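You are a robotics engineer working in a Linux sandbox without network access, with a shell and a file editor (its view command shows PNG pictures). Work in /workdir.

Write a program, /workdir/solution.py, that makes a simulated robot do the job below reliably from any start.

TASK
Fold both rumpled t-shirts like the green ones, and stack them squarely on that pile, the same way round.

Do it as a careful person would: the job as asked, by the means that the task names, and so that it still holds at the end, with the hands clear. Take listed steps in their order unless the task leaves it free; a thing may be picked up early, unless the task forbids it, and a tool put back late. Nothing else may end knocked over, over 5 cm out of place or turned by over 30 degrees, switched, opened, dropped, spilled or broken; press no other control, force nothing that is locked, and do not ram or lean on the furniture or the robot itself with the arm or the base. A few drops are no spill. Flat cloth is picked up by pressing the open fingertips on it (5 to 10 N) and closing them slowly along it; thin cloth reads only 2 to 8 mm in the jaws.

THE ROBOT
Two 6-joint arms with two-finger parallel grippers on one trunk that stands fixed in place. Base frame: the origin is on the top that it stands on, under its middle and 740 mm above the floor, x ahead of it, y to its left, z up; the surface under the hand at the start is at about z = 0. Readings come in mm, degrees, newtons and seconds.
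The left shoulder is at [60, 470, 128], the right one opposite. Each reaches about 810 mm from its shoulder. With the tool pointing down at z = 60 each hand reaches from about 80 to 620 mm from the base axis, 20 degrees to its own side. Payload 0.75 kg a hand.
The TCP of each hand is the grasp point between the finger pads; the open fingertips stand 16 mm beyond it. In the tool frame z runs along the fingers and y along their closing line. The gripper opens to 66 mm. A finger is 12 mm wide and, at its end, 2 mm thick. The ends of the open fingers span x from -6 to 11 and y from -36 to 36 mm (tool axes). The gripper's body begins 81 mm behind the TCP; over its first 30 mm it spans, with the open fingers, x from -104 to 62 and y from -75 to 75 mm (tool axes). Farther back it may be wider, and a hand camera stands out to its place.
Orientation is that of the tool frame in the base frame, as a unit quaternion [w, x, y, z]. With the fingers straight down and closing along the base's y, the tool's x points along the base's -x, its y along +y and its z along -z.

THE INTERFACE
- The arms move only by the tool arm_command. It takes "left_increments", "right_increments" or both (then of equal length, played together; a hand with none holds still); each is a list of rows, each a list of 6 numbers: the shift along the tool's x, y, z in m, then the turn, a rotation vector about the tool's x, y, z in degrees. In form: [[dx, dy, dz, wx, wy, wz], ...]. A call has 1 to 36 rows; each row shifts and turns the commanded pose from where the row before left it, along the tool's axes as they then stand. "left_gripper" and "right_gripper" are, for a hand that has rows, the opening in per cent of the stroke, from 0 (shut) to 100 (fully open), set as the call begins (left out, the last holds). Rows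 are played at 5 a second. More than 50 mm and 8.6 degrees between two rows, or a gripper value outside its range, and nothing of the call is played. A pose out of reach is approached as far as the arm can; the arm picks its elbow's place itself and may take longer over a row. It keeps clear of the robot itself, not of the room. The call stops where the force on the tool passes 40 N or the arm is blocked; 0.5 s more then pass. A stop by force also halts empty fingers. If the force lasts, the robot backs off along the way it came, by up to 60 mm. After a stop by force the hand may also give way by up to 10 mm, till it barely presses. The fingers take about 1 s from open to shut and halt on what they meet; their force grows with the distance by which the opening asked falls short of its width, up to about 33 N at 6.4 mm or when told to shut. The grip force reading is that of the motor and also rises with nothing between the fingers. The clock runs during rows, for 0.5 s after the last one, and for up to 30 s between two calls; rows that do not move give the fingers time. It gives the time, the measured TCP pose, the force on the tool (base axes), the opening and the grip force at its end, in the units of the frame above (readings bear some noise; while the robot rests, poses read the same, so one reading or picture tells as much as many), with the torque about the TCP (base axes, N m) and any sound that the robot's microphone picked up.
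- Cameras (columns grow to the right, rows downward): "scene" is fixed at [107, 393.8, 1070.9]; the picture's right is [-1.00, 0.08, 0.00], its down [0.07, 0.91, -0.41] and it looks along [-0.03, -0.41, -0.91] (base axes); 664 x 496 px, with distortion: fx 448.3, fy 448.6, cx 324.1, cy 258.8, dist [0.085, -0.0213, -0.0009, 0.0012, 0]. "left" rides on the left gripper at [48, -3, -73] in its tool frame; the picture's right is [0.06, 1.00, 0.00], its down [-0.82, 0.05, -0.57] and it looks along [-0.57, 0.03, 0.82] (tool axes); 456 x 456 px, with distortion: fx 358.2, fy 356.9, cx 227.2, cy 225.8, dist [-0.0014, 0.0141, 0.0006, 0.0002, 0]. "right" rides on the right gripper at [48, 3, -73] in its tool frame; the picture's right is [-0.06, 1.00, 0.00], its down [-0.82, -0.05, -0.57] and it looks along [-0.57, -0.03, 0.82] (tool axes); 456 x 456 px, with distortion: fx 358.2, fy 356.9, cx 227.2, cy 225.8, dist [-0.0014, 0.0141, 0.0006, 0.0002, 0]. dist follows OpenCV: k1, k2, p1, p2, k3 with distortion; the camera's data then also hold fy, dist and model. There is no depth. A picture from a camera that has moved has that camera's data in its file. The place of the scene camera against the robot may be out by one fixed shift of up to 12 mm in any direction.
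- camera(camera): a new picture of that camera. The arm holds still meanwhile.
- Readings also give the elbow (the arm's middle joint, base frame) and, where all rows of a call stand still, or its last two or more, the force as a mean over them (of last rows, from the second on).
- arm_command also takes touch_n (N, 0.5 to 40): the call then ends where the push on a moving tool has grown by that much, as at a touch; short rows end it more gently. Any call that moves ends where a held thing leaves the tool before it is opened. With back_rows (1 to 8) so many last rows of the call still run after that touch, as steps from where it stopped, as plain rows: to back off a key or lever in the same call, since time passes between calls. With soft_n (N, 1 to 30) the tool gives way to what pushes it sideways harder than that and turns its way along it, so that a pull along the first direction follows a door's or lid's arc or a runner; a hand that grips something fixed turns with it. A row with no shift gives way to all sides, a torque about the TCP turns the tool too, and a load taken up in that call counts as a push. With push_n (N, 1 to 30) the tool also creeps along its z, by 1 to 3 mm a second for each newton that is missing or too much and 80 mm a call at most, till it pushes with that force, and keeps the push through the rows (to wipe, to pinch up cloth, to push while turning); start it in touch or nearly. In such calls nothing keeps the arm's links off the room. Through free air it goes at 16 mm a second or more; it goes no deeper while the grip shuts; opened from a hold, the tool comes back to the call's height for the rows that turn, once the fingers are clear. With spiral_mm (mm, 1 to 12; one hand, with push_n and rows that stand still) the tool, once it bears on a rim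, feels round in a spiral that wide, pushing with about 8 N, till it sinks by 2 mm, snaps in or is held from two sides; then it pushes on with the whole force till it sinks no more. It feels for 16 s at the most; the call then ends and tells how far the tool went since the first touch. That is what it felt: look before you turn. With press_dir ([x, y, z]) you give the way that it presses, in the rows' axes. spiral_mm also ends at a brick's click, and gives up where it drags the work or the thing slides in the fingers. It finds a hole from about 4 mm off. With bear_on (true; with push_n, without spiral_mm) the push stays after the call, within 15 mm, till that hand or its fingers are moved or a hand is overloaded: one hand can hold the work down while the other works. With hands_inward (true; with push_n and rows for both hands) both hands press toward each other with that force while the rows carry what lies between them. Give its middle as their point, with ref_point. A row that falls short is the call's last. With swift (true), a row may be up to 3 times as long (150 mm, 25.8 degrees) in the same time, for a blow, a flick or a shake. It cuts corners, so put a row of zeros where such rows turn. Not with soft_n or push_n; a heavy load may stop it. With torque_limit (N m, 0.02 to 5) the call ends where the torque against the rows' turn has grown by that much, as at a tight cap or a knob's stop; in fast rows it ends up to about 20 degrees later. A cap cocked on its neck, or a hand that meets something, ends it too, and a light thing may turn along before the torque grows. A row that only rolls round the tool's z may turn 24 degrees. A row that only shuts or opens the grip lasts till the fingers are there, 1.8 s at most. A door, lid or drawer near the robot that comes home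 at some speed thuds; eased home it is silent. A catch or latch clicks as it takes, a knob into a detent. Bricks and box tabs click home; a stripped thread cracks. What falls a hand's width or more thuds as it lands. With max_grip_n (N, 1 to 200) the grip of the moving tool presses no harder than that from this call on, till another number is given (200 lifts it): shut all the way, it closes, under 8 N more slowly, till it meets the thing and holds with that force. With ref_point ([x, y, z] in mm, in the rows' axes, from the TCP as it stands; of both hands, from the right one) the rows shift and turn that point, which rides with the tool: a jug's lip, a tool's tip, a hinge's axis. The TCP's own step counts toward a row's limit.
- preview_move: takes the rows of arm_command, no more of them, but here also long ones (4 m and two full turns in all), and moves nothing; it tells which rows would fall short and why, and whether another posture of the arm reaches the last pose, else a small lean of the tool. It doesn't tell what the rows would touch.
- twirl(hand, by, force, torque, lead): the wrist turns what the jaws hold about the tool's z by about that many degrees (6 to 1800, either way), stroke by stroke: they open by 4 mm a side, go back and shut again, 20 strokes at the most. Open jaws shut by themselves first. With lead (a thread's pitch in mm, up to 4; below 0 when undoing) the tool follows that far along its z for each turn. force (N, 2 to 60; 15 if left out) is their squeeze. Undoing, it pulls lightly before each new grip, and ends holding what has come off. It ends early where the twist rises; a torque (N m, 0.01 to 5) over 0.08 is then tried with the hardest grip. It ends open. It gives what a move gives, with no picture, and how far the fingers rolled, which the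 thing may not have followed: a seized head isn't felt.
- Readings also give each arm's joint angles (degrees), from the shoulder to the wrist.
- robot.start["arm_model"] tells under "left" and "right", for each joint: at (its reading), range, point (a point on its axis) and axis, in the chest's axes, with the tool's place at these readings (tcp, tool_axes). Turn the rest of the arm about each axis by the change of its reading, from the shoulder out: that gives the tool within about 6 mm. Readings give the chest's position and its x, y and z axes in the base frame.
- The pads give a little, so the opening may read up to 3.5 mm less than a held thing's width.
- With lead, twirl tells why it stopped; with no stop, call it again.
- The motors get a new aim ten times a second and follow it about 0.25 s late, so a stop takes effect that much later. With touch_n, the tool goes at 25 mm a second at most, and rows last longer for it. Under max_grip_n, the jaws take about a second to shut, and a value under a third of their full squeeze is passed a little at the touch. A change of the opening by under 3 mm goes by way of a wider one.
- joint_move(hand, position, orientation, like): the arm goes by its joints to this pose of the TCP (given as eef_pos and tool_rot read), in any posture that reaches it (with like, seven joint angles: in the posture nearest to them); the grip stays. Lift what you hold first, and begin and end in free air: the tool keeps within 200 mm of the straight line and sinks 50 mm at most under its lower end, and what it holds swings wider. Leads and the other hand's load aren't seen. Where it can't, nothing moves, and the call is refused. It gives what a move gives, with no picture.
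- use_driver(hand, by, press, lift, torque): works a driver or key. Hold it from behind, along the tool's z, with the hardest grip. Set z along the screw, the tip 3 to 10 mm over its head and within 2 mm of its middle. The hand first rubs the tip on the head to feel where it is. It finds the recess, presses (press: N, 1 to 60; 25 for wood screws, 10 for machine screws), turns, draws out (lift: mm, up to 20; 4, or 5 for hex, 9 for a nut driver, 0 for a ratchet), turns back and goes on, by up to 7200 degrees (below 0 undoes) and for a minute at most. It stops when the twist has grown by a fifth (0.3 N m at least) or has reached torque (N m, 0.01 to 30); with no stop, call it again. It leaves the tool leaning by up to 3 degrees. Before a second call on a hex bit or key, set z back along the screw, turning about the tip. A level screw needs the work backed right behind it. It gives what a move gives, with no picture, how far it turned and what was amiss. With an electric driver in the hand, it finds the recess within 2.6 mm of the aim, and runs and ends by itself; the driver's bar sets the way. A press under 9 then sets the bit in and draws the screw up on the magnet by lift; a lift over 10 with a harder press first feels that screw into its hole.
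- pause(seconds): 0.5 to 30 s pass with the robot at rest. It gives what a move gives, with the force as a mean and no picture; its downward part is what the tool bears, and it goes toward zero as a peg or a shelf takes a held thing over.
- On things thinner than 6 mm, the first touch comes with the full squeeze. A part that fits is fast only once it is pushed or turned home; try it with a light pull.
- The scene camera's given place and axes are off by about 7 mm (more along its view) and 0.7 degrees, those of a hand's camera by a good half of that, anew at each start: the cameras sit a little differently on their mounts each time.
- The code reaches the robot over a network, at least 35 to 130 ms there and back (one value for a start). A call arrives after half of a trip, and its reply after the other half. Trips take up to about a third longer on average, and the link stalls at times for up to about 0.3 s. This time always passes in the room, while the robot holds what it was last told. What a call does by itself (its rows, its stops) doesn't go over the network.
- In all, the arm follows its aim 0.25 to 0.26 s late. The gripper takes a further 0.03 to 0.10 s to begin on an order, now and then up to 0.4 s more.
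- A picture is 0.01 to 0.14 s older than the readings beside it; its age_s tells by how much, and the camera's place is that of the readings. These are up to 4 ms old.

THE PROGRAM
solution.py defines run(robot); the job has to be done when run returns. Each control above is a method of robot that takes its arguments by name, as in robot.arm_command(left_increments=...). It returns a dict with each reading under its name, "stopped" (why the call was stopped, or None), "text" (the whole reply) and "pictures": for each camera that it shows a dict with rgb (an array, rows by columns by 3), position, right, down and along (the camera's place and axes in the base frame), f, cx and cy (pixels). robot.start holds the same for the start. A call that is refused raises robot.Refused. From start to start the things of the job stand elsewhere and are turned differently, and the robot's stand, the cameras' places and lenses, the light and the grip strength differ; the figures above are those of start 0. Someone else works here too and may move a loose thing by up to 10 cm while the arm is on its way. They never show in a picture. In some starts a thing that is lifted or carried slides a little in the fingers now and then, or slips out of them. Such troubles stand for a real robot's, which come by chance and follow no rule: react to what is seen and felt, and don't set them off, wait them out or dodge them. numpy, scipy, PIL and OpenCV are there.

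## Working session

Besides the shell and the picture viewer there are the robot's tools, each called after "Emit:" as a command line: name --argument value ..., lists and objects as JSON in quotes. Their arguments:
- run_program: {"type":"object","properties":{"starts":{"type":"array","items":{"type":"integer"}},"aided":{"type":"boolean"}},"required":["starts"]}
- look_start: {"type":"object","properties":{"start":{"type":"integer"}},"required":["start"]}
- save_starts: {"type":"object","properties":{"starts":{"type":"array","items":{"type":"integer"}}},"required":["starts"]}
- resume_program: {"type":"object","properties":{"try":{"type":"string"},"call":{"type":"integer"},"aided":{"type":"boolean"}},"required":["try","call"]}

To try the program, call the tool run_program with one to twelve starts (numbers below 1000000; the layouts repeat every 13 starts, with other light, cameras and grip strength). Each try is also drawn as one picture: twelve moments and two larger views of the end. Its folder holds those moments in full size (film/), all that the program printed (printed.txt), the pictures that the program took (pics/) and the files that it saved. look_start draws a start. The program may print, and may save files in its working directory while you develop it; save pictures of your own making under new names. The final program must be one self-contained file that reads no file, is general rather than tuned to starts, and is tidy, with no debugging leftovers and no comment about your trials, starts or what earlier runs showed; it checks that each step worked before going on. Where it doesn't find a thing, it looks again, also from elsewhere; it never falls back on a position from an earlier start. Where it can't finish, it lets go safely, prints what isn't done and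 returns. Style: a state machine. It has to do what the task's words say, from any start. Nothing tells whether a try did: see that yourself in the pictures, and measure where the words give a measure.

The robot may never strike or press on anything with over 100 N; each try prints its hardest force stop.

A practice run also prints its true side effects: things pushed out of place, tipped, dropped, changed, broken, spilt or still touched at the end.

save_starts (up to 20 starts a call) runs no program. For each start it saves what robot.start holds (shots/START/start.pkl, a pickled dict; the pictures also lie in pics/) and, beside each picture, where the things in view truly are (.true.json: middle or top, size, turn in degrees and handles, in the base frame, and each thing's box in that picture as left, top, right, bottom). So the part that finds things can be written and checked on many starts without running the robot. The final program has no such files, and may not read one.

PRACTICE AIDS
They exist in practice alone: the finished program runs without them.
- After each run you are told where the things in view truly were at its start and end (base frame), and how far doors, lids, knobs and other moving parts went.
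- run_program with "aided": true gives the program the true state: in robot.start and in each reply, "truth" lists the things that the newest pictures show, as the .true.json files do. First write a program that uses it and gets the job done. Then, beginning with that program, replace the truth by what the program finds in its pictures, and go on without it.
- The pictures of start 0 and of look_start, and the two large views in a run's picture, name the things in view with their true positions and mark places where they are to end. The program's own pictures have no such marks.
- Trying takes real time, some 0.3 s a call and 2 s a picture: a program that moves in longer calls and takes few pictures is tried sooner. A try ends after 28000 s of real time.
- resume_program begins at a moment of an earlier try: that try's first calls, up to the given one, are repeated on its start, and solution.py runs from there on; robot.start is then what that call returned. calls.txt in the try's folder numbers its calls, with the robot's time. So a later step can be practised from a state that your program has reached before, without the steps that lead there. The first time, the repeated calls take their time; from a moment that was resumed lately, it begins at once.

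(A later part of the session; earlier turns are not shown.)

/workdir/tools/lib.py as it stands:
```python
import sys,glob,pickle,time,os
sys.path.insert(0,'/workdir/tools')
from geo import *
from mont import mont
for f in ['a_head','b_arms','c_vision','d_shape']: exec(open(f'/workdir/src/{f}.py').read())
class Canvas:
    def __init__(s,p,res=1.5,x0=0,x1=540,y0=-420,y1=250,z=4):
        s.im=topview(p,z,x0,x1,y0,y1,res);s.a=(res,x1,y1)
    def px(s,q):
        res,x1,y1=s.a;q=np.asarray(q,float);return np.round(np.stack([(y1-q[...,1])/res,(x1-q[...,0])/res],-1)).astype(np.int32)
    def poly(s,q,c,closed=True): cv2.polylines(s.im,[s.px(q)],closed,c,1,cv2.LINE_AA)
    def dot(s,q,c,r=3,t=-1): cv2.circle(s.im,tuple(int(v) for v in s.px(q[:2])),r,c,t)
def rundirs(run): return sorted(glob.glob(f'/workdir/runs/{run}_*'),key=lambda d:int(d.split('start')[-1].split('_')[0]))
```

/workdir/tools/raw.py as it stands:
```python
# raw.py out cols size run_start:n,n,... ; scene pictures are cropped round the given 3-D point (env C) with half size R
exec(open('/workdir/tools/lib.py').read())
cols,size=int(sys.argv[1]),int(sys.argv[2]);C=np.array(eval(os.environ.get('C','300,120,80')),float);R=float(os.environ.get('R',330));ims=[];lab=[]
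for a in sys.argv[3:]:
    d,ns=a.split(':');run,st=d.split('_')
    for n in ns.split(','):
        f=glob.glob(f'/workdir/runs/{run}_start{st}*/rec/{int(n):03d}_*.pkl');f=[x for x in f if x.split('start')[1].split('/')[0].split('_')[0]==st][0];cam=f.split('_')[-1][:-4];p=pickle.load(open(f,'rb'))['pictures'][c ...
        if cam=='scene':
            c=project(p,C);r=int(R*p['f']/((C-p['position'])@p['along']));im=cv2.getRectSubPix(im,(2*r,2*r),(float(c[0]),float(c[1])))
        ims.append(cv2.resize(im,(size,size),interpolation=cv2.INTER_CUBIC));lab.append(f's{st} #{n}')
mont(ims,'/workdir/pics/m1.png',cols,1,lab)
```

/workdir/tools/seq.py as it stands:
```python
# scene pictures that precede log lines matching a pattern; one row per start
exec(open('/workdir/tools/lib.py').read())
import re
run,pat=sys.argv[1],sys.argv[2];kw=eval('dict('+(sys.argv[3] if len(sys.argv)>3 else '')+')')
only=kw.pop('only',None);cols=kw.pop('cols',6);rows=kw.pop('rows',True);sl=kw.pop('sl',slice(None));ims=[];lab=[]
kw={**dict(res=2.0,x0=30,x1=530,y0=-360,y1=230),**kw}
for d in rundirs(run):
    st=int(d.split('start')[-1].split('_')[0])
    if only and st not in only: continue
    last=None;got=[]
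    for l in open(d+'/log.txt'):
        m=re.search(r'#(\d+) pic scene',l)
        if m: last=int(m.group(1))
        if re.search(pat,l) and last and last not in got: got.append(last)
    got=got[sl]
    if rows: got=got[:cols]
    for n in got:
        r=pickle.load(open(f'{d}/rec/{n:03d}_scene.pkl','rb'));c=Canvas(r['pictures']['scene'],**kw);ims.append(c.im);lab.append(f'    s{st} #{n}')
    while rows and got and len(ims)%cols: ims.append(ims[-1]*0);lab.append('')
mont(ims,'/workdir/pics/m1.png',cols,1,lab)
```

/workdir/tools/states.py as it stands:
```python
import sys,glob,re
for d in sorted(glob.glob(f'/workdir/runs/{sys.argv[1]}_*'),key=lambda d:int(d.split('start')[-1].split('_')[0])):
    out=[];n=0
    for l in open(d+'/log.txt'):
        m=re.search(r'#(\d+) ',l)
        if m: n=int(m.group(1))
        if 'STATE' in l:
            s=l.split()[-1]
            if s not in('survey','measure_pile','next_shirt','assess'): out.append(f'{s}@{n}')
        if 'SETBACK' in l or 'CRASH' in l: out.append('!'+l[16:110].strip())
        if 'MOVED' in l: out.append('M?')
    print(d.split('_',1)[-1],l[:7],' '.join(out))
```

View /workdir/start0/pics/000_scene.png

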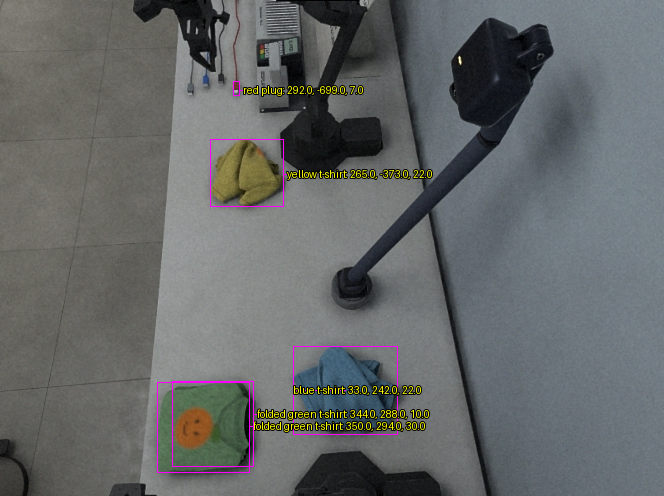

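```bash
cd /workdir && python3 tools/states.py 008; cat runs/008_start13/log.txt | cut -c1-220 | sed -n 95,260p; cat shots/1/pics/000_scene.true.json | head -80
```

```text
start12 [ 1620] make_room@10 unfurl@13 open_out@48 turn_over@64 turn_over@80 fold_sleeves@96 fold_sides@115 !Blocked('stopped in row 8 (right hand): the force on the tool passed its limit at 40 N (the re open_out@133 finish@149
start13 [ 2277] make_room@10 make_room@21 unfurl@24 open_out@59 turn_over@75 fold_sleeves@91 !Blocked('stopped in row 3 (right hand): the held thing left the tool; the commanded pose is no open_out@110 open_out@126 !Blocked('a pose was out of reach') unfurl@140 unfurl@175 finish@208
start14 [ 1375] make_room@10 make_room@21 unfurl@24 open_out@59 open_out@75 open_out@91 open_out@107 finish@123
start15 [ 1437] make_room@8 make_room@19 unfurl@23 open_out@58 open_out@74 turn_over@90 open_out@106 finish@122
start16 [ 1362] make_room@10 unfurl@13 open_out@48 open_out@64 turn_over@80 open_out@96 finish@112
start17 [ 1349] make_room@10 make_room@21 unfurl@24 open_out@59 M? open_out@75 open_out@91 open_out@107 finish@123
start18 [ 1287] make_room@10 M? make_room@21 unfurl@25 open_out@60 open_out@76 open_out@92 turn_over@108 M? finish@124
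start19 [ 1456] make_room@8 unfurl@12 open_out@47 fold_sleeves@63 fold_sides@82 fold_in_half@102 stack@116 check_stack@136 finish@138
start20 [ 1781] make_room@8 make_room@19 unfurl@24 open_out@59 open_out@75 turn_over@91 fold_sleeves@107 fold_sides@126 fold_in_half@146 !Setback('the right hand caught no cloth') open_out@160 unfurl@160 finish@184
start21 [ 2026] make_room@8 make_room@19 unfurl@22 unfurl@57 open_out@81 turn_over@97 fold_sleeves@113 fold_sides@132 fold_in_half@152 !Blocked('a pose was out of reach') open_out@162 unfurl@162 finish@195
start22 [ 1766] make_room@10 unfurl@13 open_out@48 open_out@64 turn_over@80 fold_sleeves@96 fold_sides@115 fold_in_half@135 stack@149 check_stack@167 finish@169
start23 [ 2045] make_room@8 make_room@19 unfurl@22 open_out@68 M? fold_sleeves@84 fold_sides@103 fold_in_half@123 !Blocked('a pose was out of reach') open_out@129 open_out@145 M? !Blocked('a pose was out of reach') fold_sleeves@163 fold_sides@182 finish@202
[  826]    #57 t=95.3 l n=8 p=[156.5, 144.6, 79.6] F=[0.0, -0.8, -2.5] o=30.4 ff=0.0 left_gripper=45 right_gripper=45 
[  826]    #57 t=95.3 r n=8 p=[161.6, -245.5, 86.4] F=[0.9, -0.6, -2.3] o=29.5 ff=0.0 left_gripper=45 right_gripper=45 
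[  826] STATE assess
[  830]    #58 t=97.4 l n=7 p=[378.9, 472.0, 208.2] F=[-0.4, 1.1, -3.5] o=30.4 ff=0.0 swift=True 
[  830]    #58 t=97.4 r n=7 p=[378.2, -469.2, 212.6] F=[-2.4, -0.5, -1.9] o=29.5 ff=0.1 swift=True 
[  831]    #59 pic scene
[  832] look 70888.0 0.0
[  832] open? 0.57 [438.7, -52.8] 176.21 print 2964.0 widths [0] extent [12.4, -207.2] [282.5, 206.4]
[  832] STATE open_out
[  832] lie 0.86 [178.0, 3.0, -91.7, 286.1, -38.4, 93.8, 0.9, 0.9, 0.9] hems [[407.3, -198.0], [431.9, 79.5]] [[384.0, -202.0], [432.0, 82.0]] [[172.0, -242.0], [176.0, 170.0]]
[  833] pinch {'left': [407.0, 57.0, 22.0, -138.0, 0.0, -0.0], 'right': [363.0, -211.0, 22.0, 120.0, 0.0, 0.0]} 76.67
[  837]    #60 t=102.7 l n=16 p=[406.3, 56.9, 49.1] F=[1.5, -0.6, 1.3] o=40.3 ff=0.0 swift=True left_gripper=61 right_gripper=61 
[  837]    #60 t=102.7 r n=16 p=[362.8, -207.5, 51.0] F=[0.6, 1.0, 1.2] o=39.5 ff=0.1 swift=True left_gripper=61 right_gripper=61 
[  839]    #61 pic scene
[  840]    #62 pic left
[  840] match left [407.9, 58.4] guess [-14.9, -15.9] got [-14.9, -19.9] 0.99
[  841]    #63 pic right
[  841] match right [364.0, -209.3] guess [-14.3, -22.1] got [-12.3, -18.1] 0.99
[  844]    #64 t=104.4 l n=2 p=[406.2, 53.3, 26.6] F=[0.0, -0.6, 2.8] o=40.3 ff=0.1  
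[  844]    #64 t=104.4 r n=2 p=[363.9, -206.5, 27.9] F=[0.9, 0.6, 2.1] o=39.5 ff=0.1  
[  854]    #65 t=105.8 l n=4 p=[407.0, 50.3, 21.6] F=[1.4, -0.3, 7.9] o=40.1 ff=0.1 push_n=6 
[  854]    #65 t=105.8 r n=4 p=[364.1, -206.4, 17.0] F=[0.4, 0.7, 3.7] o=39.5 ff=0.1 push_n=6 
[  856]    #66 pic left
[  856] contact left miss [-2.1, 1.2] z 5.63 rematch [4.0, 0.0]
[  859]    #67 pic right
[  859] contact right miss [-0.7, 0.2] z 1.02 rematch [0.0, 0.0]
[  873]    #68 t=107.7 l n=1 p=[406.8, 48.5, 21.7] F=[-0.1, 0.2, 8.1] o=2.4 ff=33.1 push_n=6 left_gripper=0 right_gripper=0 
[  873]    #68 t=107.7 r n=1 p=[364.4, -205.0, 16.5] F=[-1.2, -0.3, 11.1] o=1.8 ff=32.6 push_n=6 left_gripper=0 right_gripper=0 
[  873] pinched left miss [-1.9, 3.0] 5.72 2.4
[  873] pinched right miss [-1.0, -1.4] 0.51 1.8
[  873] yaws {'left': np.float64(-135.0), 'right': np.float64(135.0)}
[  899]    #69 t=110.6 l n=11 p=[360.7, 17.9, 401.3] F=[3.2, -3.9, 2.3] o=2.3 ff=33.2  
[  899]    #69 t=110.6 r n=11 p=[361.2, -207.8, 419.4] F=[-2.7, -2.8, -4.4] o=1.7 ff=33.4  
[  914]    #70 t=113.0 l n=7 p=[357.8, 46.1, 401.8] F=[-1.2, 1.8, -1.8] o=2.3 ff=33.0 touch_n=7 STOP stopped in row 7 (right hand): the force on the tool changed by as much as was asked; the commanded pose now l
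[  914]    #70 t=113.0 r n=7 p=[363.5, -235.1, 415.2] F=[-1.7, -1.8, -4.2] o=1.7 ff=33.1 touch_n=7 STOP stopped in row 7 (right hand): the force on the tool changed by as much as was asked; the commanded pose now l
[  914] stretched 243 270.46
[  916]    #71 pic scene
[  952]    #72 t=118.3 l n=21 p=[97.2, 65.6, 24.6] F=[3.6, -4.4, 14.5] o=2.3 ff=32.6  
[  952]    #72 t=118.3 r n=21 p=[99.5, -216.2, 22.1] F=[0.0, 1.8, 1.9] o=1.7 ff=32.9  
[  970]    #73 t=121.0 l n=8 p=[72.7, 94.1, 70.2] F=[0.7, 0.5, -2.7] o=30.4 ff=0.1 left_gripper=45 right_gripper=45 
[  970]    #73 t=121.0 r n=8 p=[80.7, -235.5, 78.3] F=[0.3, 0.7, -2.1] o=29.8 ff=0.1 left_gripper=45 right_gripper=45 
[  970] STATE assess
[  980]    #74 t=124.1 l n=12 p=[380.9, 478.0, 207.3] F=[0.8, 0.2, -1.9] o=30.4 ff=0.1 swift=True 
[  980]    #74 t=124.1 r n=12 p=[379.0, -472.5, 207.8] F=[-3.1, -0.5, -0.2] o=29.8 ff=0.0 swift=True 
[  981]    #75 pic scene
[  981] look 110928.0 0.0
[  982] open? 0.91 [84.8, -50.8] 1.4 print 4348.0 widths [274.3, 282.4, 288.2] extent [-2.0, -199.7] [384.3, 185.7]
[  982] STATE turn_over
[  982] pinch {'left': [389.0, 56.0, 22.0, -65.0, 0.0, -0.0], 'right': [405.0, -180.0, 22.0, 69.0, 0.0, 0.0]} 18.09
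[  986]    #76 t=127.8 l n=11 p=[384.5, 67.2, 36.7] F=[0.5, -1.1, 1.5] o=40.3 ff=0.1 swift=True left_gripper=61 right_gripper=61 
[  986]    #76 t=127.8 r n=11 p=[408.0, -182.5, 42.2] F=[0.2, -0.6, 1.6] o=39.7 ff=0.0 swift=True left_gripper=61 right_gripper=61 
[  988]    #77 pic scene
[  989]    #78 pic left
[  989] match left [383.5, 69.6] guess [-15.2, -18.5] got [-15.2, -18.5] 0.99
[  990]    #79 pic right
[  990] match right [407.3, -184.5] guess [-12.6, -19.2] got [-10.6, -17.2] 0.99
[  995]    #80 t=129.6 l n=2 p=[389.3, 56.4, 23.1] F=[-3.4, 5.2, 1.1] o=40.3 ff=0.1  
[  995]    #80 t=129.6 r n=2 p=[406.6, -176.4, 27.1] F=[-0.8, -1.3, 1.3] o=39.7 ff=0.0  
[ 1006]    #81 t=131.0 l n=4 p=[391.2, 53.3, 22.4] F=[-3.5, 5.1, 8.4] o=40.3 ff=0.1 push_n=6 
[ 1006]    #81 t=131.0 r n=4 p=[408.2, -175.4, 16.7] F=[-0.1, -0.6, 4.1] o=39.7 ff=0.2 push_n=6 
[ 1008]    #82 pic left
[ 1008] contact left miss [-1.7, 0.0] z 6.49 rematch [0.0, -2.0]
[ 1011]    #83 pic right
[ 1011] contact right miss [-1.0, -1.4] z 0.71 rematch [0.0, 0.0]
[ 1026]    #84 t=132.9 l n=1 p=[389.1, 49.9, 21.6] F=[-2.7, 1.4, 7.6] o=2.8 ff=32.8 push_n=6 left_gripper=0 right_gripper=0 
[ 1026]    #84 t=132.9 r n=1 p=[407.1, -171.7, 16.8] F=[1.3, 2.4, 8.2] o=2.4 ff=33.2 push_n=6 left_gripper=0 right_gripper=0 
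[ 1026] pinched left miss [0.3, 3.5] 5.67 2.8
[ 1026] pinched right miss [0.0, -5.3] 0.79 2.4
[ 1026] yaws {'left': np.float64(-65.0), 'right': np.float64(65.0)}
[ 1049]    #85 t=135.6 l n=10 p=[379.1, 6.0, 378.5] F=[0.2, -0.4, -1.4] o=2.8 ff=33.1  
[ 1049]    #85 t=135.6 r n=10 p=[384.4, -191.2, 396.4] F=[-1.2, -0.1, -2.0] o=2.3 ff=33.2  
[ 1062]    #86 t=137.4 l n=7 p=[376.6, 21.1, 384.4] F=[0.0, -0.6, 1.7] o=2.8 ff=33.3 touch_n=7 STOP stopped in row 6 (right hand): the force on the tool changed by as much as was asked; the commanded pose now l
[ 1062]    #86 t=137.4 r n=7 p=[386.4, -210.6, 398.7] F=[-3.3, -2.6, -4.6] o=2.3 ff=33.1 touch_n=7 STOP stopped in row 6 (right hand): the force on the tool changed by as much as was asked; the commanded pose now l
[ 1062] stretched 217 222.66
[ 1065]    #87 pic scene
[ 1108]    #88 t=142.3 l n=20 p=[120.9, 52.1, 25.4] F=[2.2, -4.4, 11.0] o=2.8 ff=33.0  
[ 1108]    #88 t=142.3 r n=20 p=[128.6, -194.7, 23.8] F=[1.2, 3.1, -0.5] o=2.3 ff=32.3  
[ 1129]    #89 t=145.0 l n=8 p=[94.2, 67.8, 74.4] F=[0.0, 0.3, -2.1] o=29.8 ff=0.1 left_gripper=45 right_gripper=45 
[ 1129]    #89 t=145.0 r n=8 p=[106.5, -209.2, 82.6] F=[0.0, 1.3, -2.3] o=30.4 ff=0.0 left_gripper=45 right_gripper=45 
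[ 1129] STATE assess
[ 1137]    #90 t=147.3 l n=8 p=[377.8, 479.9, 220.9] F=[-0.4, 0.4, -2.4] o=29.8 ff=0.1 swift=True 
[ 1137]    #90 t=147.3 r n=8 p=[386.6, -469.1, 212.8] F=[-2.7, 0.4, -0.7] o=30.4 ff=0.1 swift=True 
[ 1139]    #91 pic scene
[ 1139] look 118148.0 0.0
[ 1139] open? 0.95 [439.6, -28.0] -178.0 print 0.0 widths [290.5, 292.3, 294.2] extent [-3.9, -226.3] [379.7, 228.3]
[ 1139] STATE fold_sleeves
[ 1139] pinch {'left': [132.0, 151.0, 22.0, 2.0, 0.0, 0.0], 'right': [148.0, -269.0, 22.0, 2.0, 0.0, -0.0]} 116.4
[ 1142]    #92 t=150.9 l n=10 p=[123.9, 170.4, 51.5] F=[0.2, -1.1, 2.1] o=39.8 ff=0.0 swift=True left_gripper=61 right_gripper=61 
[ 1142]    #92 t=150.9 r n=10 p=[154.9, -271.9, 46.3] F=[-1.0, -0.5, 1.7] o=40.3 ff=0.0 swift=True left_gripper=61 right_gripper=61 
[ 1144]    #93 pic scene
[ 1145]    #94 pic left
[ 1145] match left [121.6, 171.3] guess [-18.3, -19.3] got [-16.3, -13.3] 0.99
[ 1146]    #95 pic right
[ 1146] match right [152.7, -272.9] guess [-15.7, -22.5] got [-15.7, -16.5] 0.99
[ 1149]    #96 t=152.7 l n=2 p=[134.6, 159.0, 25.1] F=[-0.4, 0.2, 1.3] o=39.8 ff=0.1  
[ 1149]    #96 t=152.7 r n=2 p=[149.3, -263.7, 28.0] F=[0.5, 0.2, 0.8] o=40.3 ff=0.0  
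[ 1161]    #97 t=154.4 l n=4 p=[135.6, 156.3, 23.7] F=[-1.5, 3.8, 8.6] o=39.4 ff=0.0 push_n=6 
[ 1161]    #97 t=154.4 r n=4 p=[149.7, -262.5, 20.8] F=[0.2, -0.1, 1.6] o=40.3 ff=0.1 push_n=6 
[ 1163]    #98 pic left
[ 1163] contact left miss [0.4, -0.5] z 7.77 rematch [-2.0, -4.0]
[ 1165]    #99 pic right
[ 1165] contact right miss [0.6, 0.2] z 4.8 rematch [-2.0, 0.0]
[ 1211]    #100 t=160.5 l n=1 p=[136.1, 156.1, 22.2] F=[-0.9, 2.6, 7.8] o=2.2 ff=33.1 push_n=6 left_gripper=0 right_gripper=0 
[ 1211]    #100 t=160.5 r n=1 p=[149.2, -262.6, 16.6] F=[-0.2, -0.3, 7.4] o=1.4 ff=1.7 push_n=6 left_gripper=0 right_gripper=0 
[ 1211] pinched left miss [-0.0, -0.4] 6.28 2.2
[ 1211] pinched right miss [1.2, 0.4] 0.61 1.4
[ 1238]    #101 t=163.8 l n=13 p=[135.5, -77.5, 26.2] F=[-0.3, 7.1, 14.3] o=2.2 ff=33.1  
[ 1238]    #101 t=163.8 r n=13 p=[147.9, -265.0, 17.3] F=[1.9, 2.5, 0.0] o=1.0 ff=0.1  
[ 1247]    #102 t=164.7 l n=1 p=[138.2, -90.2, 26.7] F=[-1.4, -1.6, 13.9] o=2.2 ff=33.2  
[ 1247] folded left 282.47 -208.36 [288.8, 39.5]
[ 1250]    #103 pic scene
[ 1271]    #104 t=167.6 l n=8 p=[141.9, -104.8, 58.9] F=[0.4, -0.4, -0.6] o=29.8 ff=0.1 left_gripper=45 
[ 1289]    #105 t=170.2 l n=10 p=[380.2, 476.1, 225.7] F=[3.3, 1.1, 1.4] o=29.8 ff=0.1 swift=True 
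[ 1295]    #106 t=171.3 r n=14 p=[146.9, -255.8, 38.9] F=[-0.3, 0.9, 2.5] o=0.8 ff=0.1  STOP stopped in row 3 (right hand): the held thing left the tool; the commanded pose is now the measured one
[ 1295] SETBACK Blocked('stopped in row 3 (right hand): the held thing left the tool; the commanded pose is now the measured one')
[ 1297]    #107 pic scene
[ 1298]    #108 t=172.9 l n=1 p=[379.3, 476.0, 225.0] F=[1.3, -0.6, 0.5] o=65.8 ff=0.0 left_gripper=100 right_gripper=100 
[ 1298]    #108 t=172.9 r n=1 p=[146.1, -258.6, 37.2] F=[-0.3, -2.3, -0.5] o=66.0 ff=0.0 left_gripper=100 right_gripper=100 
[ 1298] STATE assess
[ 1299]    #109 t=174.9 l n=7 p=[379.3, 476.0, 225.0] F=[1.0, -0.5, -0.1] o=65.8 ff=0.0 swift=True 
[ 1299]    #109 t=174.9 r n=7 p=[379.8, -472.4, 211.8] F=[-3.2, -0.3, -1.7] o=66.0 ff=0.0 swift=True 
[ 1301]    #110 pic scene
[ 1301] look 89880.0 0.01
[ 1301] open? 0.73 [436.6, -47.0] -172.81 print 0.0 widths [244.1, 234.7, 228.2] extent [-16.7, -123.9] [379.3, 183.4]
[ 1301] STATE open_out
[ 1301] lie 0.9 [261.0, 54.5, -174.8, 166.2, 108.0, 0.0, 0.9, 0.9, 0.9] hems [[421.5, 35.4], [444.7, -164.2]] [[436.0, 72.0], [444.0, -164.0]] [None, [162.0, -266.0]]
[ 1302] pinch {'left': [412.0, 44.0, 22.0, -136.0, 0.0, -0.0], 'right': [422.0, -174.0, 22.0, -38.0, 0.0, -0.0]} 67.38
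[ 1307]    #111 t=180.2 l n=16 p=[402.5, 57.8, 36.3] F=[1.8, -1.2, 1.3] o=39.7 ff=0.1 swift=True left_gripper=61 right_gripper=61 
[ 1307]    #111 t=180.2 r n=16 p=[424.1, -176.4, 45.8] F=[-0.1, 1.4, 1.7] o=40.0 ff=0.0 swift=True left_gripper=61 right_gripper=61 
[ 1309]    #112 pic scene
[ 1312]    #113 pic left
[ 1312] match left [403.5, 60.2] guess [-14.7, -18.6] got [-22.7, -20.6] 0.99
[ 1314]    #114 pic right
[ 1315] match right [422.4, -175.2] guess [-11.8, -18.8] got [-13.8, -18.8] 0.99
[ 1322]    #115 t=181.9 l n=2 p=[404.7, 45.0, 25.1] F=[-3.6, 5.4, 4.3] o=39.5 ff=0.0  
[ 1322]    #115 t=181.9 r n=2 p=[422.0, -175.7, 28.4] F=[0.2, 0.2, 1.1] o=40.0 ff=0.0  
[ 1335]    #116 t=183.3 l n=4 p=[405.3, 39.9, 24.6] F=[0.0, 2.2, 7.2] o=39.4 ff=0.0 push_n=6 
[ 1335]    #116 t=183.3 r n=4 p=[420.7, -174.9, 17.3] F=[-0.6, -0.5, 4.1] o=39.8 ff=0.1 push_n=6 
[ 1337]    #117 pic left
[ 1337] contact left miss [-3.2, -0.5] z 8.68 rematch [4.0, -12.0]
[ 1340]    #118 pic right
[ 1340] contact right miss [0.1, -0.5] z 1.31 rematch [0.0, 0.0]
[ 1404]    #119 t=189.4 l n=1 p=[403.8, 37.1, 23.4] F=[4.2, -3.5, 7.6] o=2.6 ff=33.3 push_n=6 left_gripper=0 right_gripper=0 
[ 1404]    #119 t=189.4 r n=1 p=[421.2, -172.9, 16.9] F=[1.3, 1.1, 7.0] o=2.6 ff=12.9 push_n=6 left_gripper=0 right_gripper=0 
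[ 1404] pinched left miss [-1.8, 2.4] 7.47 2.6
[ 1404] pinched right miss [-0.5, -2.6] 0.9 2.6
[ 1404] yaws {'left': np.float64(-135.00000000000003), 'right': np.float64(-44.99999999999998)}
[ 1426]    #120 t=192.2 l n=10 p=[395.3, 9.2, 397.9] F=[0.2, 1.1, -2.7] o=1.9 ff=33.5  
[ 1426]    #120 t=192.2 r n=10 p=[401.5, -210.1, 415.2] F=[4.2, 3.0, 3.9] o=2.5 ff=13.3  
[ 1438]    #121 t=194.3 l n=7 p=[386.7, 38.3, 417.8] F=[1.2, -4.9, 2.0] o=2.0 ff=32.7 touch_n=7 
[ 1438]    #121 t=194.3 r n=7 p=[400.0, -235.8, 414.0] F=[1.8, 4.1, 1.3] o=2.6 ff=13.5 touch_n=7 
[ 1438] stretched 243 261.5
[ 1440]    #122 pic scene
[ 1471]    #123 t=199.3 l n=21 p=[88.8, 71.0, 36.9] F=[0.4, -7.5, 0.5] o=1.8 ff=33.3  
[ 1471]    #123 t=199.3 r n=21 p=[100.5, -204.0, 29.8] F=[-0.1, 4.5, 1.8] o=2.5 ff=12.6  
[ 1491]    #124 t=203.2 l n=9 p=[74.3, 89.5, 93.5] F=[0.8, 0.9, -1.7] o=29.8 ff=0.0 left_gripper=45 right_gripper=45 
[ 1491]    #124 t=203.2 r n=9 p=[83.0, -226.5, 86.9] F=[-1.0, 0.6, -1.2] o=30.5 ff=0.0 left_gripper=45 right_gripper=45 
[ 1491] STATE assess
[ 1494]    #125 t=206.3 l n=12 p=[383.2, 473.3, 236.1] F=[0.4, 0.6, -1.9] o=29.8 ff=0.0 swift=True 
[ 1494]    #125 t=206.3 r n=12 p=[380.8, -471.6, 210.4] F=[-3.2, -0.4, -0.7] o=30.5 ff=0.1 swift=True 
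[ 1497]    #126 pic scene
[ 1497] look 96068.0 0.0
[ 1497] open? 0.79 [78.8, -92.9] 13.59 print 4172.0 widths [243.1, 251.3, 255.2] extent [-3.5, -181.3] [379.4, 145.7]
[ 1497] STATE open_out
[ 1498] lie 0.94 [215.0, 76.0, -161.2, 182.8, 129.0, 183.8, 0.9, 0.9, 0.9] hems [[61.9, -2.5], [107.3, -216.4]] [None, [112.0, -210.0]] [None, [418.0, -192.0]]
[ 1499] pinch {'left': [102.0, -215.0, 22.0, -118.0, 34.0, -21.0], 'right': [396.0, -201.0, 22.0, -46.0, 0.0, -0.0]} 85.34
{"time_s": 0.0, "things": [{"name": "yellow t-shirt", "centre": [287.0, -356.0, 22.0], "corners": [[379.0, -386.0, 10.0], [265.0, -252.0, 14.0], [179.0, -345.0, 12.0], [313.0, -459.0, 14.0]], "top_z": 60.0, "own_corners": [[317.0, -332.0, 6.0], [337.0, -341.0, 2.0], [261.0, -305.0, 3.0], [363.0, -396.0, 1.0]], "lies_open": 0.25, "neck": [246.0, -377.0, 4.0], "box": [427, 306, 519, 391]}, {"name": "blue t-shirt", "centre": [74.0, 215.0, 22.0], "corners": [[169.0, 250.0, 7.0], [40.0, 323.0, 13.0], [-20.0, 203.0, 4.0], [156.0, 118.0, 2.0]], "top_z": 60.0, "own_corners": [[157.0, 189.0, 2.0], [110.0, 291.0, 1.0], [51.0, 300.0, 1.0], [143.0, 116.0, 1.0]], "lies_open": 0.26, "neck": [18.0, 240.0, 2.0], "box": [182, 273, 278, 348]}, {"name": "folded green t-shirt", "centre": [350.0, 294.0, 30.0], "size": [180.0, 199.0, 20.0], "yaw": 91.0, "tilt": 0, "foot_top_z": [20.0, 41.0], "box": [217, 172, 298, 246]}, {"name": "folded green t-shirt", "centre": [344.0, 288.0, 10.0], "size": [180.0, 199.0, 20.0], "yaw": 89.0, "tilt": 0, "foot_top_z": [-2.0, 22.0], "box": [220, 201, 300, 252]}, {"name": "grey plug", "centre": [433.0, -706.0, 6.0], "size": [17.0, 11.0, 49.0], "yaw": 0.0, "tilt": 90, "foot_top_z": [0.0, 11.0]}, {"name": "blue plug", "centre": [386.0, -731.0, 7.0], "size": [16.0, 14.0, 53.0], "yaw": 0.0, "tilt":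 90, "foot_top_z": [0.0, 14.0], "box": [648, 392, 657, 400]}, {"name": "black plug", "centre": [339.0, -741.0, 6.0], "size": [17.0, 11.0, 49.0], "yaw": 0.0, "tilt": 90, "foot_top_z": [0.0, 11.0], "box": [638, 410, 655, 421]}]}
```

```bash
cd /workdir && ls runs/008_start19/rec runs/008_start22/rec | tr '\n' ' '; grep -n -A45 'STATE fold_in_half' runs/008_start22/log.txt | cut -c1-200 | grep -v pic | head -70
```

```text
runs/008_start19/rec: 000_start.pkl 002_scene.pkl 004_left.pkl 008_left.pkl 010_scene.pkl 012_scene.pkl 014_scene.pkl 015_left.pkl 018_left.pkl 022_scene.pkl 024_scene.pkl 025_right.pkl 028_right.pkl 033_scene.pkl 035_scene.pkl 036_left.pkl 039_left.pkl 043_scene.pkl 047_scene.pkl 049_scene.pkl 050_left.pkl 051_right.pkl 054_left.pkl 055_right.pkl 059_scene.pkl 063_scene.pkl 065_scene.pkl 066_left.pkl 067_right.pkl 070_left.pkl 071_right.pkl 075_scene.pkl 080_scene.pkl 083_scene.pkl 085_scene.pkl 086_left.pkl 087_right.pkl 090_left.pkl 091_right.pkl 095_scene.pkl 100_scene.pkl 103_scene.pkl 105_scene.pkl 106_left.pkl 107_right.pkl 110_left.pkl 111_right.pkl 115_scene.pkl 118_scene.pkl 120_scene.pkl 122_scene.pkl 123_left.pkl 126_left.pkl 129_scene.pkl 131_scene.pkl 134_scene.pkl 135_left.pkl 138_left.pkl 140_scene.pkl  runs/008_start22/rec: 000_start.pkl 002_scene.pkl 004_left.pkl 006_left.pkl 010_left.pkl 012_scene.pkl 013_scene.pkl 015_scene.pkl 016_left.pkl 019_left.pkl 023_scene.pkl 025_scene.pkl 026_right.pkl 029_right.pkl 034_scene.pkl 036_scene.pkl 037_left.pkl 040_left.pkl 044_scene.pkl 048_scene.pkl 050_scene.pkl 051_left.pkl 052_right.pkl 055_left.pkl 056_right.pkl 060_scene.pkl 064_scene.pkl 066_scene.pkl 067_left.pkl 068_right.pkl 071_left.pkl 072_right.pkl 076_scene.pkl 080_scene.pkl 082_scene.pkl 083_left.pkl 084_right.pkl 087_left.pkl 088_right.pkl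 092_scene.pkl 096_scene.pkl 098_scene.pkl 099_left.pkl 100_right.pkl 103_left.pkl 104_right.pkl 108_scene.pkl 113_scene.pkl 116_scene.pkl 118_scene.pkl 119_left.pkl 120_right.pkl 123_left.pkl 124_right.pkl 128_scene.pkl 133_scene.pkl 136_scene.pkl 138_scene.pkl 139_left.pkl 140_right.pkl 143_left.pkl 144_right.pkl 148_scene.pkl 151_scene.pkl 153_scene.pkl 154_left.pkl 157_left.pkl 160_scene.pkl 162_scene.pkl 165_scene.pkl 166_left.pkl 169_left.pkl 171_scene.pkl 272:[ 1474] STATE fold_in_half
274-[ 1476] look 63760.0 0.0
275-[ 1476] strip [260.1, -29.0] 176.64 [365.3, 177.3] 8.1 0.97
276-[ 1476] pinch {'left': [432.0, 3.0, 22.0, -93.0, 22.0, -20.0], 'right': [433.0, -123.0, 22.0, 87.0, 22.0, 21.0]} 30.92
277-[ 1481]    #137 t=207.9 l n=13 p=[426.0, 22.4, 41.9] F=[-0.2, -0.4, 0.6] o=39.8 ff=0.0 swift=True left_gripper=61 right_gripper=61 
278-[ 1481]    #137 t=207.9 r n=13 p=[429.2, -137.3, 45.1] F=[-0.1, -0.1, 1.5] o=40.2 ff=0.1 swift=True left_gripper=61 right_gripper=61 
281-[ 1488] match left [425.5, 16.9] guess [6.7, -23.3] got [12.7, -25.3] 0.99
283-[ 1491] match right [429.2, -131.5] guess [7.7, -19.7] got [11.7, -21.7] 0.98
284-[ 1497]    #141 t=209.5 l n=2 p=[437.2, 9.0, 27.9] F=[-2.9, 4.1, 1.3] o=39.8 ff=0.4  
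285-[ 1497]    #141 t=209.5 r n=2 p=[434.2, -134.2, 27.9] F=[-2.6, -2.3, 2.3] o=40.6 ff=0.0  
286-[ 1504]    #142 t=210.9 l n=4 p=[440.6, 2.6, 26.8] F=[-2.9, 5.4, 5.7] o=39.8 ff=0.5 push_n=6 
287-[ 1504]    #142 t=210.9 r n=4 p=[439.7, -129.0, 27.1] F=[-4.0, -2.0, 7.3] o=40.6 ff=0.0 push_n=6 
289-[ 1506] contact left miss [-2.2, 3.8] z 11.69 rematch [2.0, 2.0]
291-[ 1508] contact right miss [-2.8, -2.1] z 12.08 rematch [6.0, -4.0]
292-[ 1523]    #145 t=213.3 l n=7 p=[430.9, 0.6, 26.6] F=[5.3, -4.0, 8.8] o=4.3 ff=26.5 push_n=6 left_gripper=0 right_gripper=0 
293-[ 1523]    #145 t=213.3 r n=7 p=[432.1, -126.1, 26.6] F=[5.3, 2.2, 9.2] o=5.1 ff=16.9 push_n=6 left_gripper=0 right_gripper=0 
294-[ 1523] pinched left miss [-8.6, 6.9] 11.54 4.3
295-[ 1523] pinched right miss [-11.2, -4.1] 11.62 5.1
296-[ 1524] half [np.float64(-1.8440931282695772), np.float64(-1.9104757354769646), np.float64(-0.31443221285165635), np.float64(6.33518617457986), np.float64(14.392031662858884), np.float64(20.313380
297-[ 1560]    #146 t=217.5 l n=16 p=[123.2, 27.4, 35.0] F=[-0.5, -0.5, 3.1] o=4.3 ff=27.1  
298-[ 1560]    #146 t=217.5 r n=16 p=[110.2, -116.7, 36.8] F=[1.3, 1.8, 2.2] o=4.7 ff=26.8  
299-[ 1566]    #147 t=218.3 l n=1 p=[124.1, 21.1, 32.8] F=[-0.3, 3.2, 2.2] o=4.3 ff=26.1  
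300-[ 1566]    #147 t=218.3 r n=1 p=[109.1, -111.1, 34.2] F=[-0.2, -4.3, 2.8] o=4.7 ff=27.2  
302-[ 1616]    #149 t=226.0 l n=8 p=[104.9, 21.8, 86.2] F=[0.0, -0.4, -2.0] o=30.0 ff=0.1 left_gripper=45 right_gripper=45 
303-[ 1616]    #149 t=226.0 r n=8 p=[88.0, -111.1, 89.9] F=[0.0, -0.7, -2.4] o=30.0 ff=0.0 left_gripper=45 right_gripper=45 
304-[ 1616] STATE stack
305-[ 1620]    #150 t=228.5 l n=9 p=[374.0, 470.9, 221.3] F=[0.7, 0.5, -1.2] o=30.0 ff=0.0 swift=True 
306-[ 1620]    #150 t=228.5 r n=9 p=[381.8, -472.1, 217.4] F=[-2.7, 0.1, -2.1] o=30.0 ff=0.0 swift=True 
308-[ 1621] look 31888.0 0.0
309-[ 1621] packet [157.7, -27.6] 168.93 [179.2, 177.9] 9.76 0.98
310-[ 1621] pinch {'left': [81.0, -36.0, 22.0, -88.0, -10.0, -0.0]} 15.75
311-[ 1624]    #152 t=232.1 l n=13 p=[74.7, -33.9, 51.1] F=[0.0, -0.5, 1.2] o=46.0 ff=0.1 swift=True left_gripper=70 
314-[ 1627] match left [74.4, -28.4] guess [-1.6, -22.6] got [-3.6, -34.6] 0.97
315-[ 1630]    #155 t=233.5 l n=2 p=[78.3, -49.0, 31.6] F=[-0.6, 4.1, 0.8] o=46.0 ff=0.1  
316-[ 1638]    #156 t=234.9 l n=4 p=[79.1, -52.6, 21.8] F=[-0.3, -5.5, 9.9] o=46.0 ff=0.0 push_n=6 
```

```bash
cd /workdir && C=280,80,60 R=330 python3 tools/raw.py 4 400 008_22:136,139,151,154,157,160,162,165,169 008_19:120,129,138
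```

```text
(no output)
```

View /workdir/pics/m1.png

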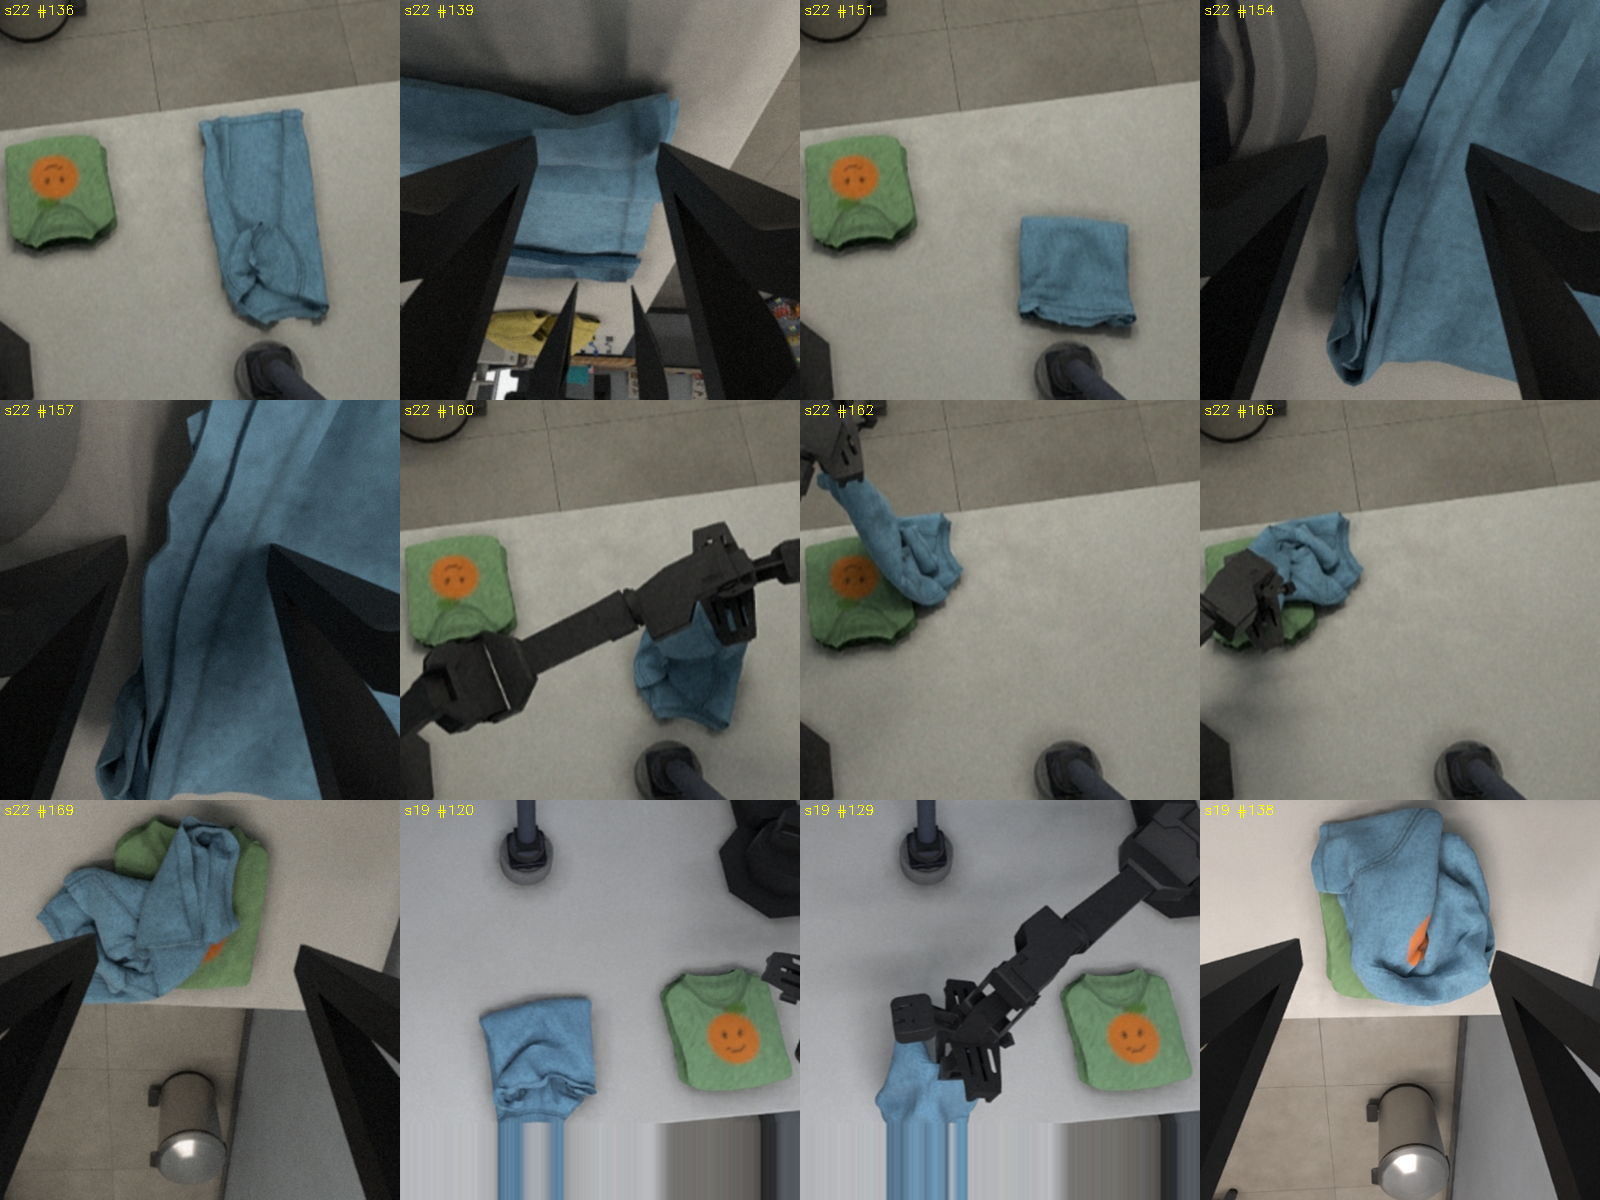

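```bash
cd /workdir && python3 tools/seq.py 008 'STATE fold_sleeves|band|strip' 'cols=6,res=1.9,rows=False,x0=20,x1=510,y0=-290,y1=220'
```

```text
(no output)
```

View /workdir/pics/m1.png

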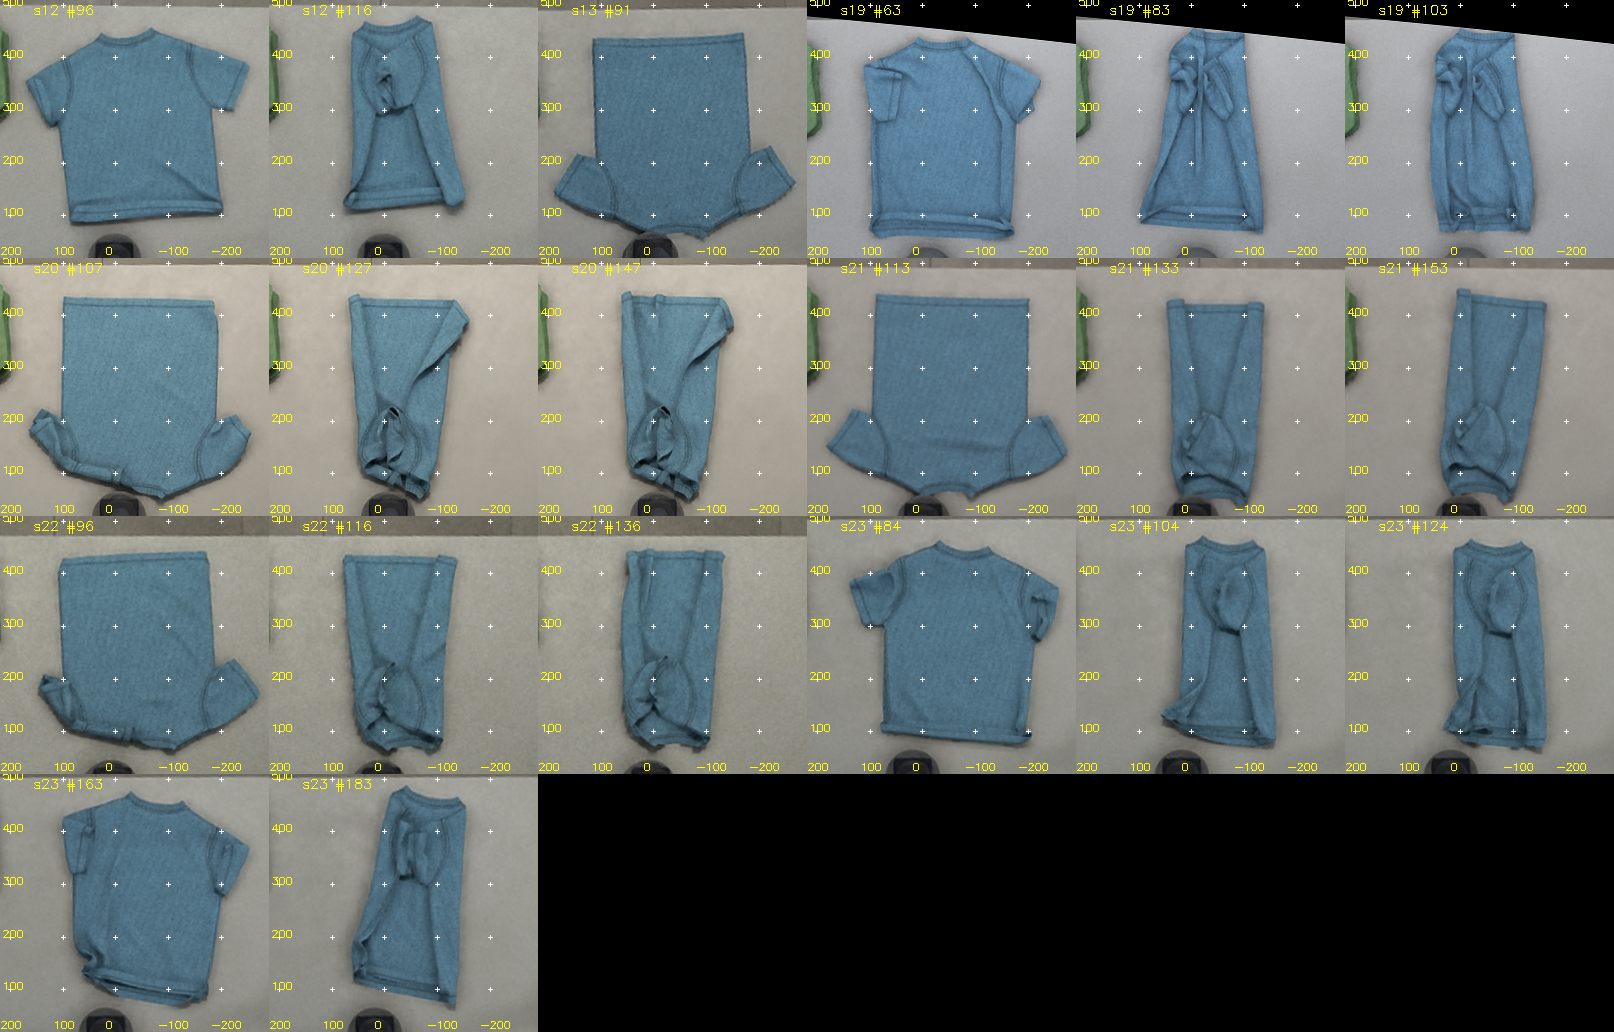

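```bash
cd /workdir && C=380,-80,330 R=230 python3 tools/raw.py 4 400 008_12:87,88,92 008_13:71,66,67,87 008_22:92 && cp pics/m1.png pics/m2.png && C=130,-50,0 R=190 python3 tools/raw.py 4 400 008_12:96 008_13:75 008_22:80,96 008_14:91,107 008_16:64,80
```

```text
(no output)
```

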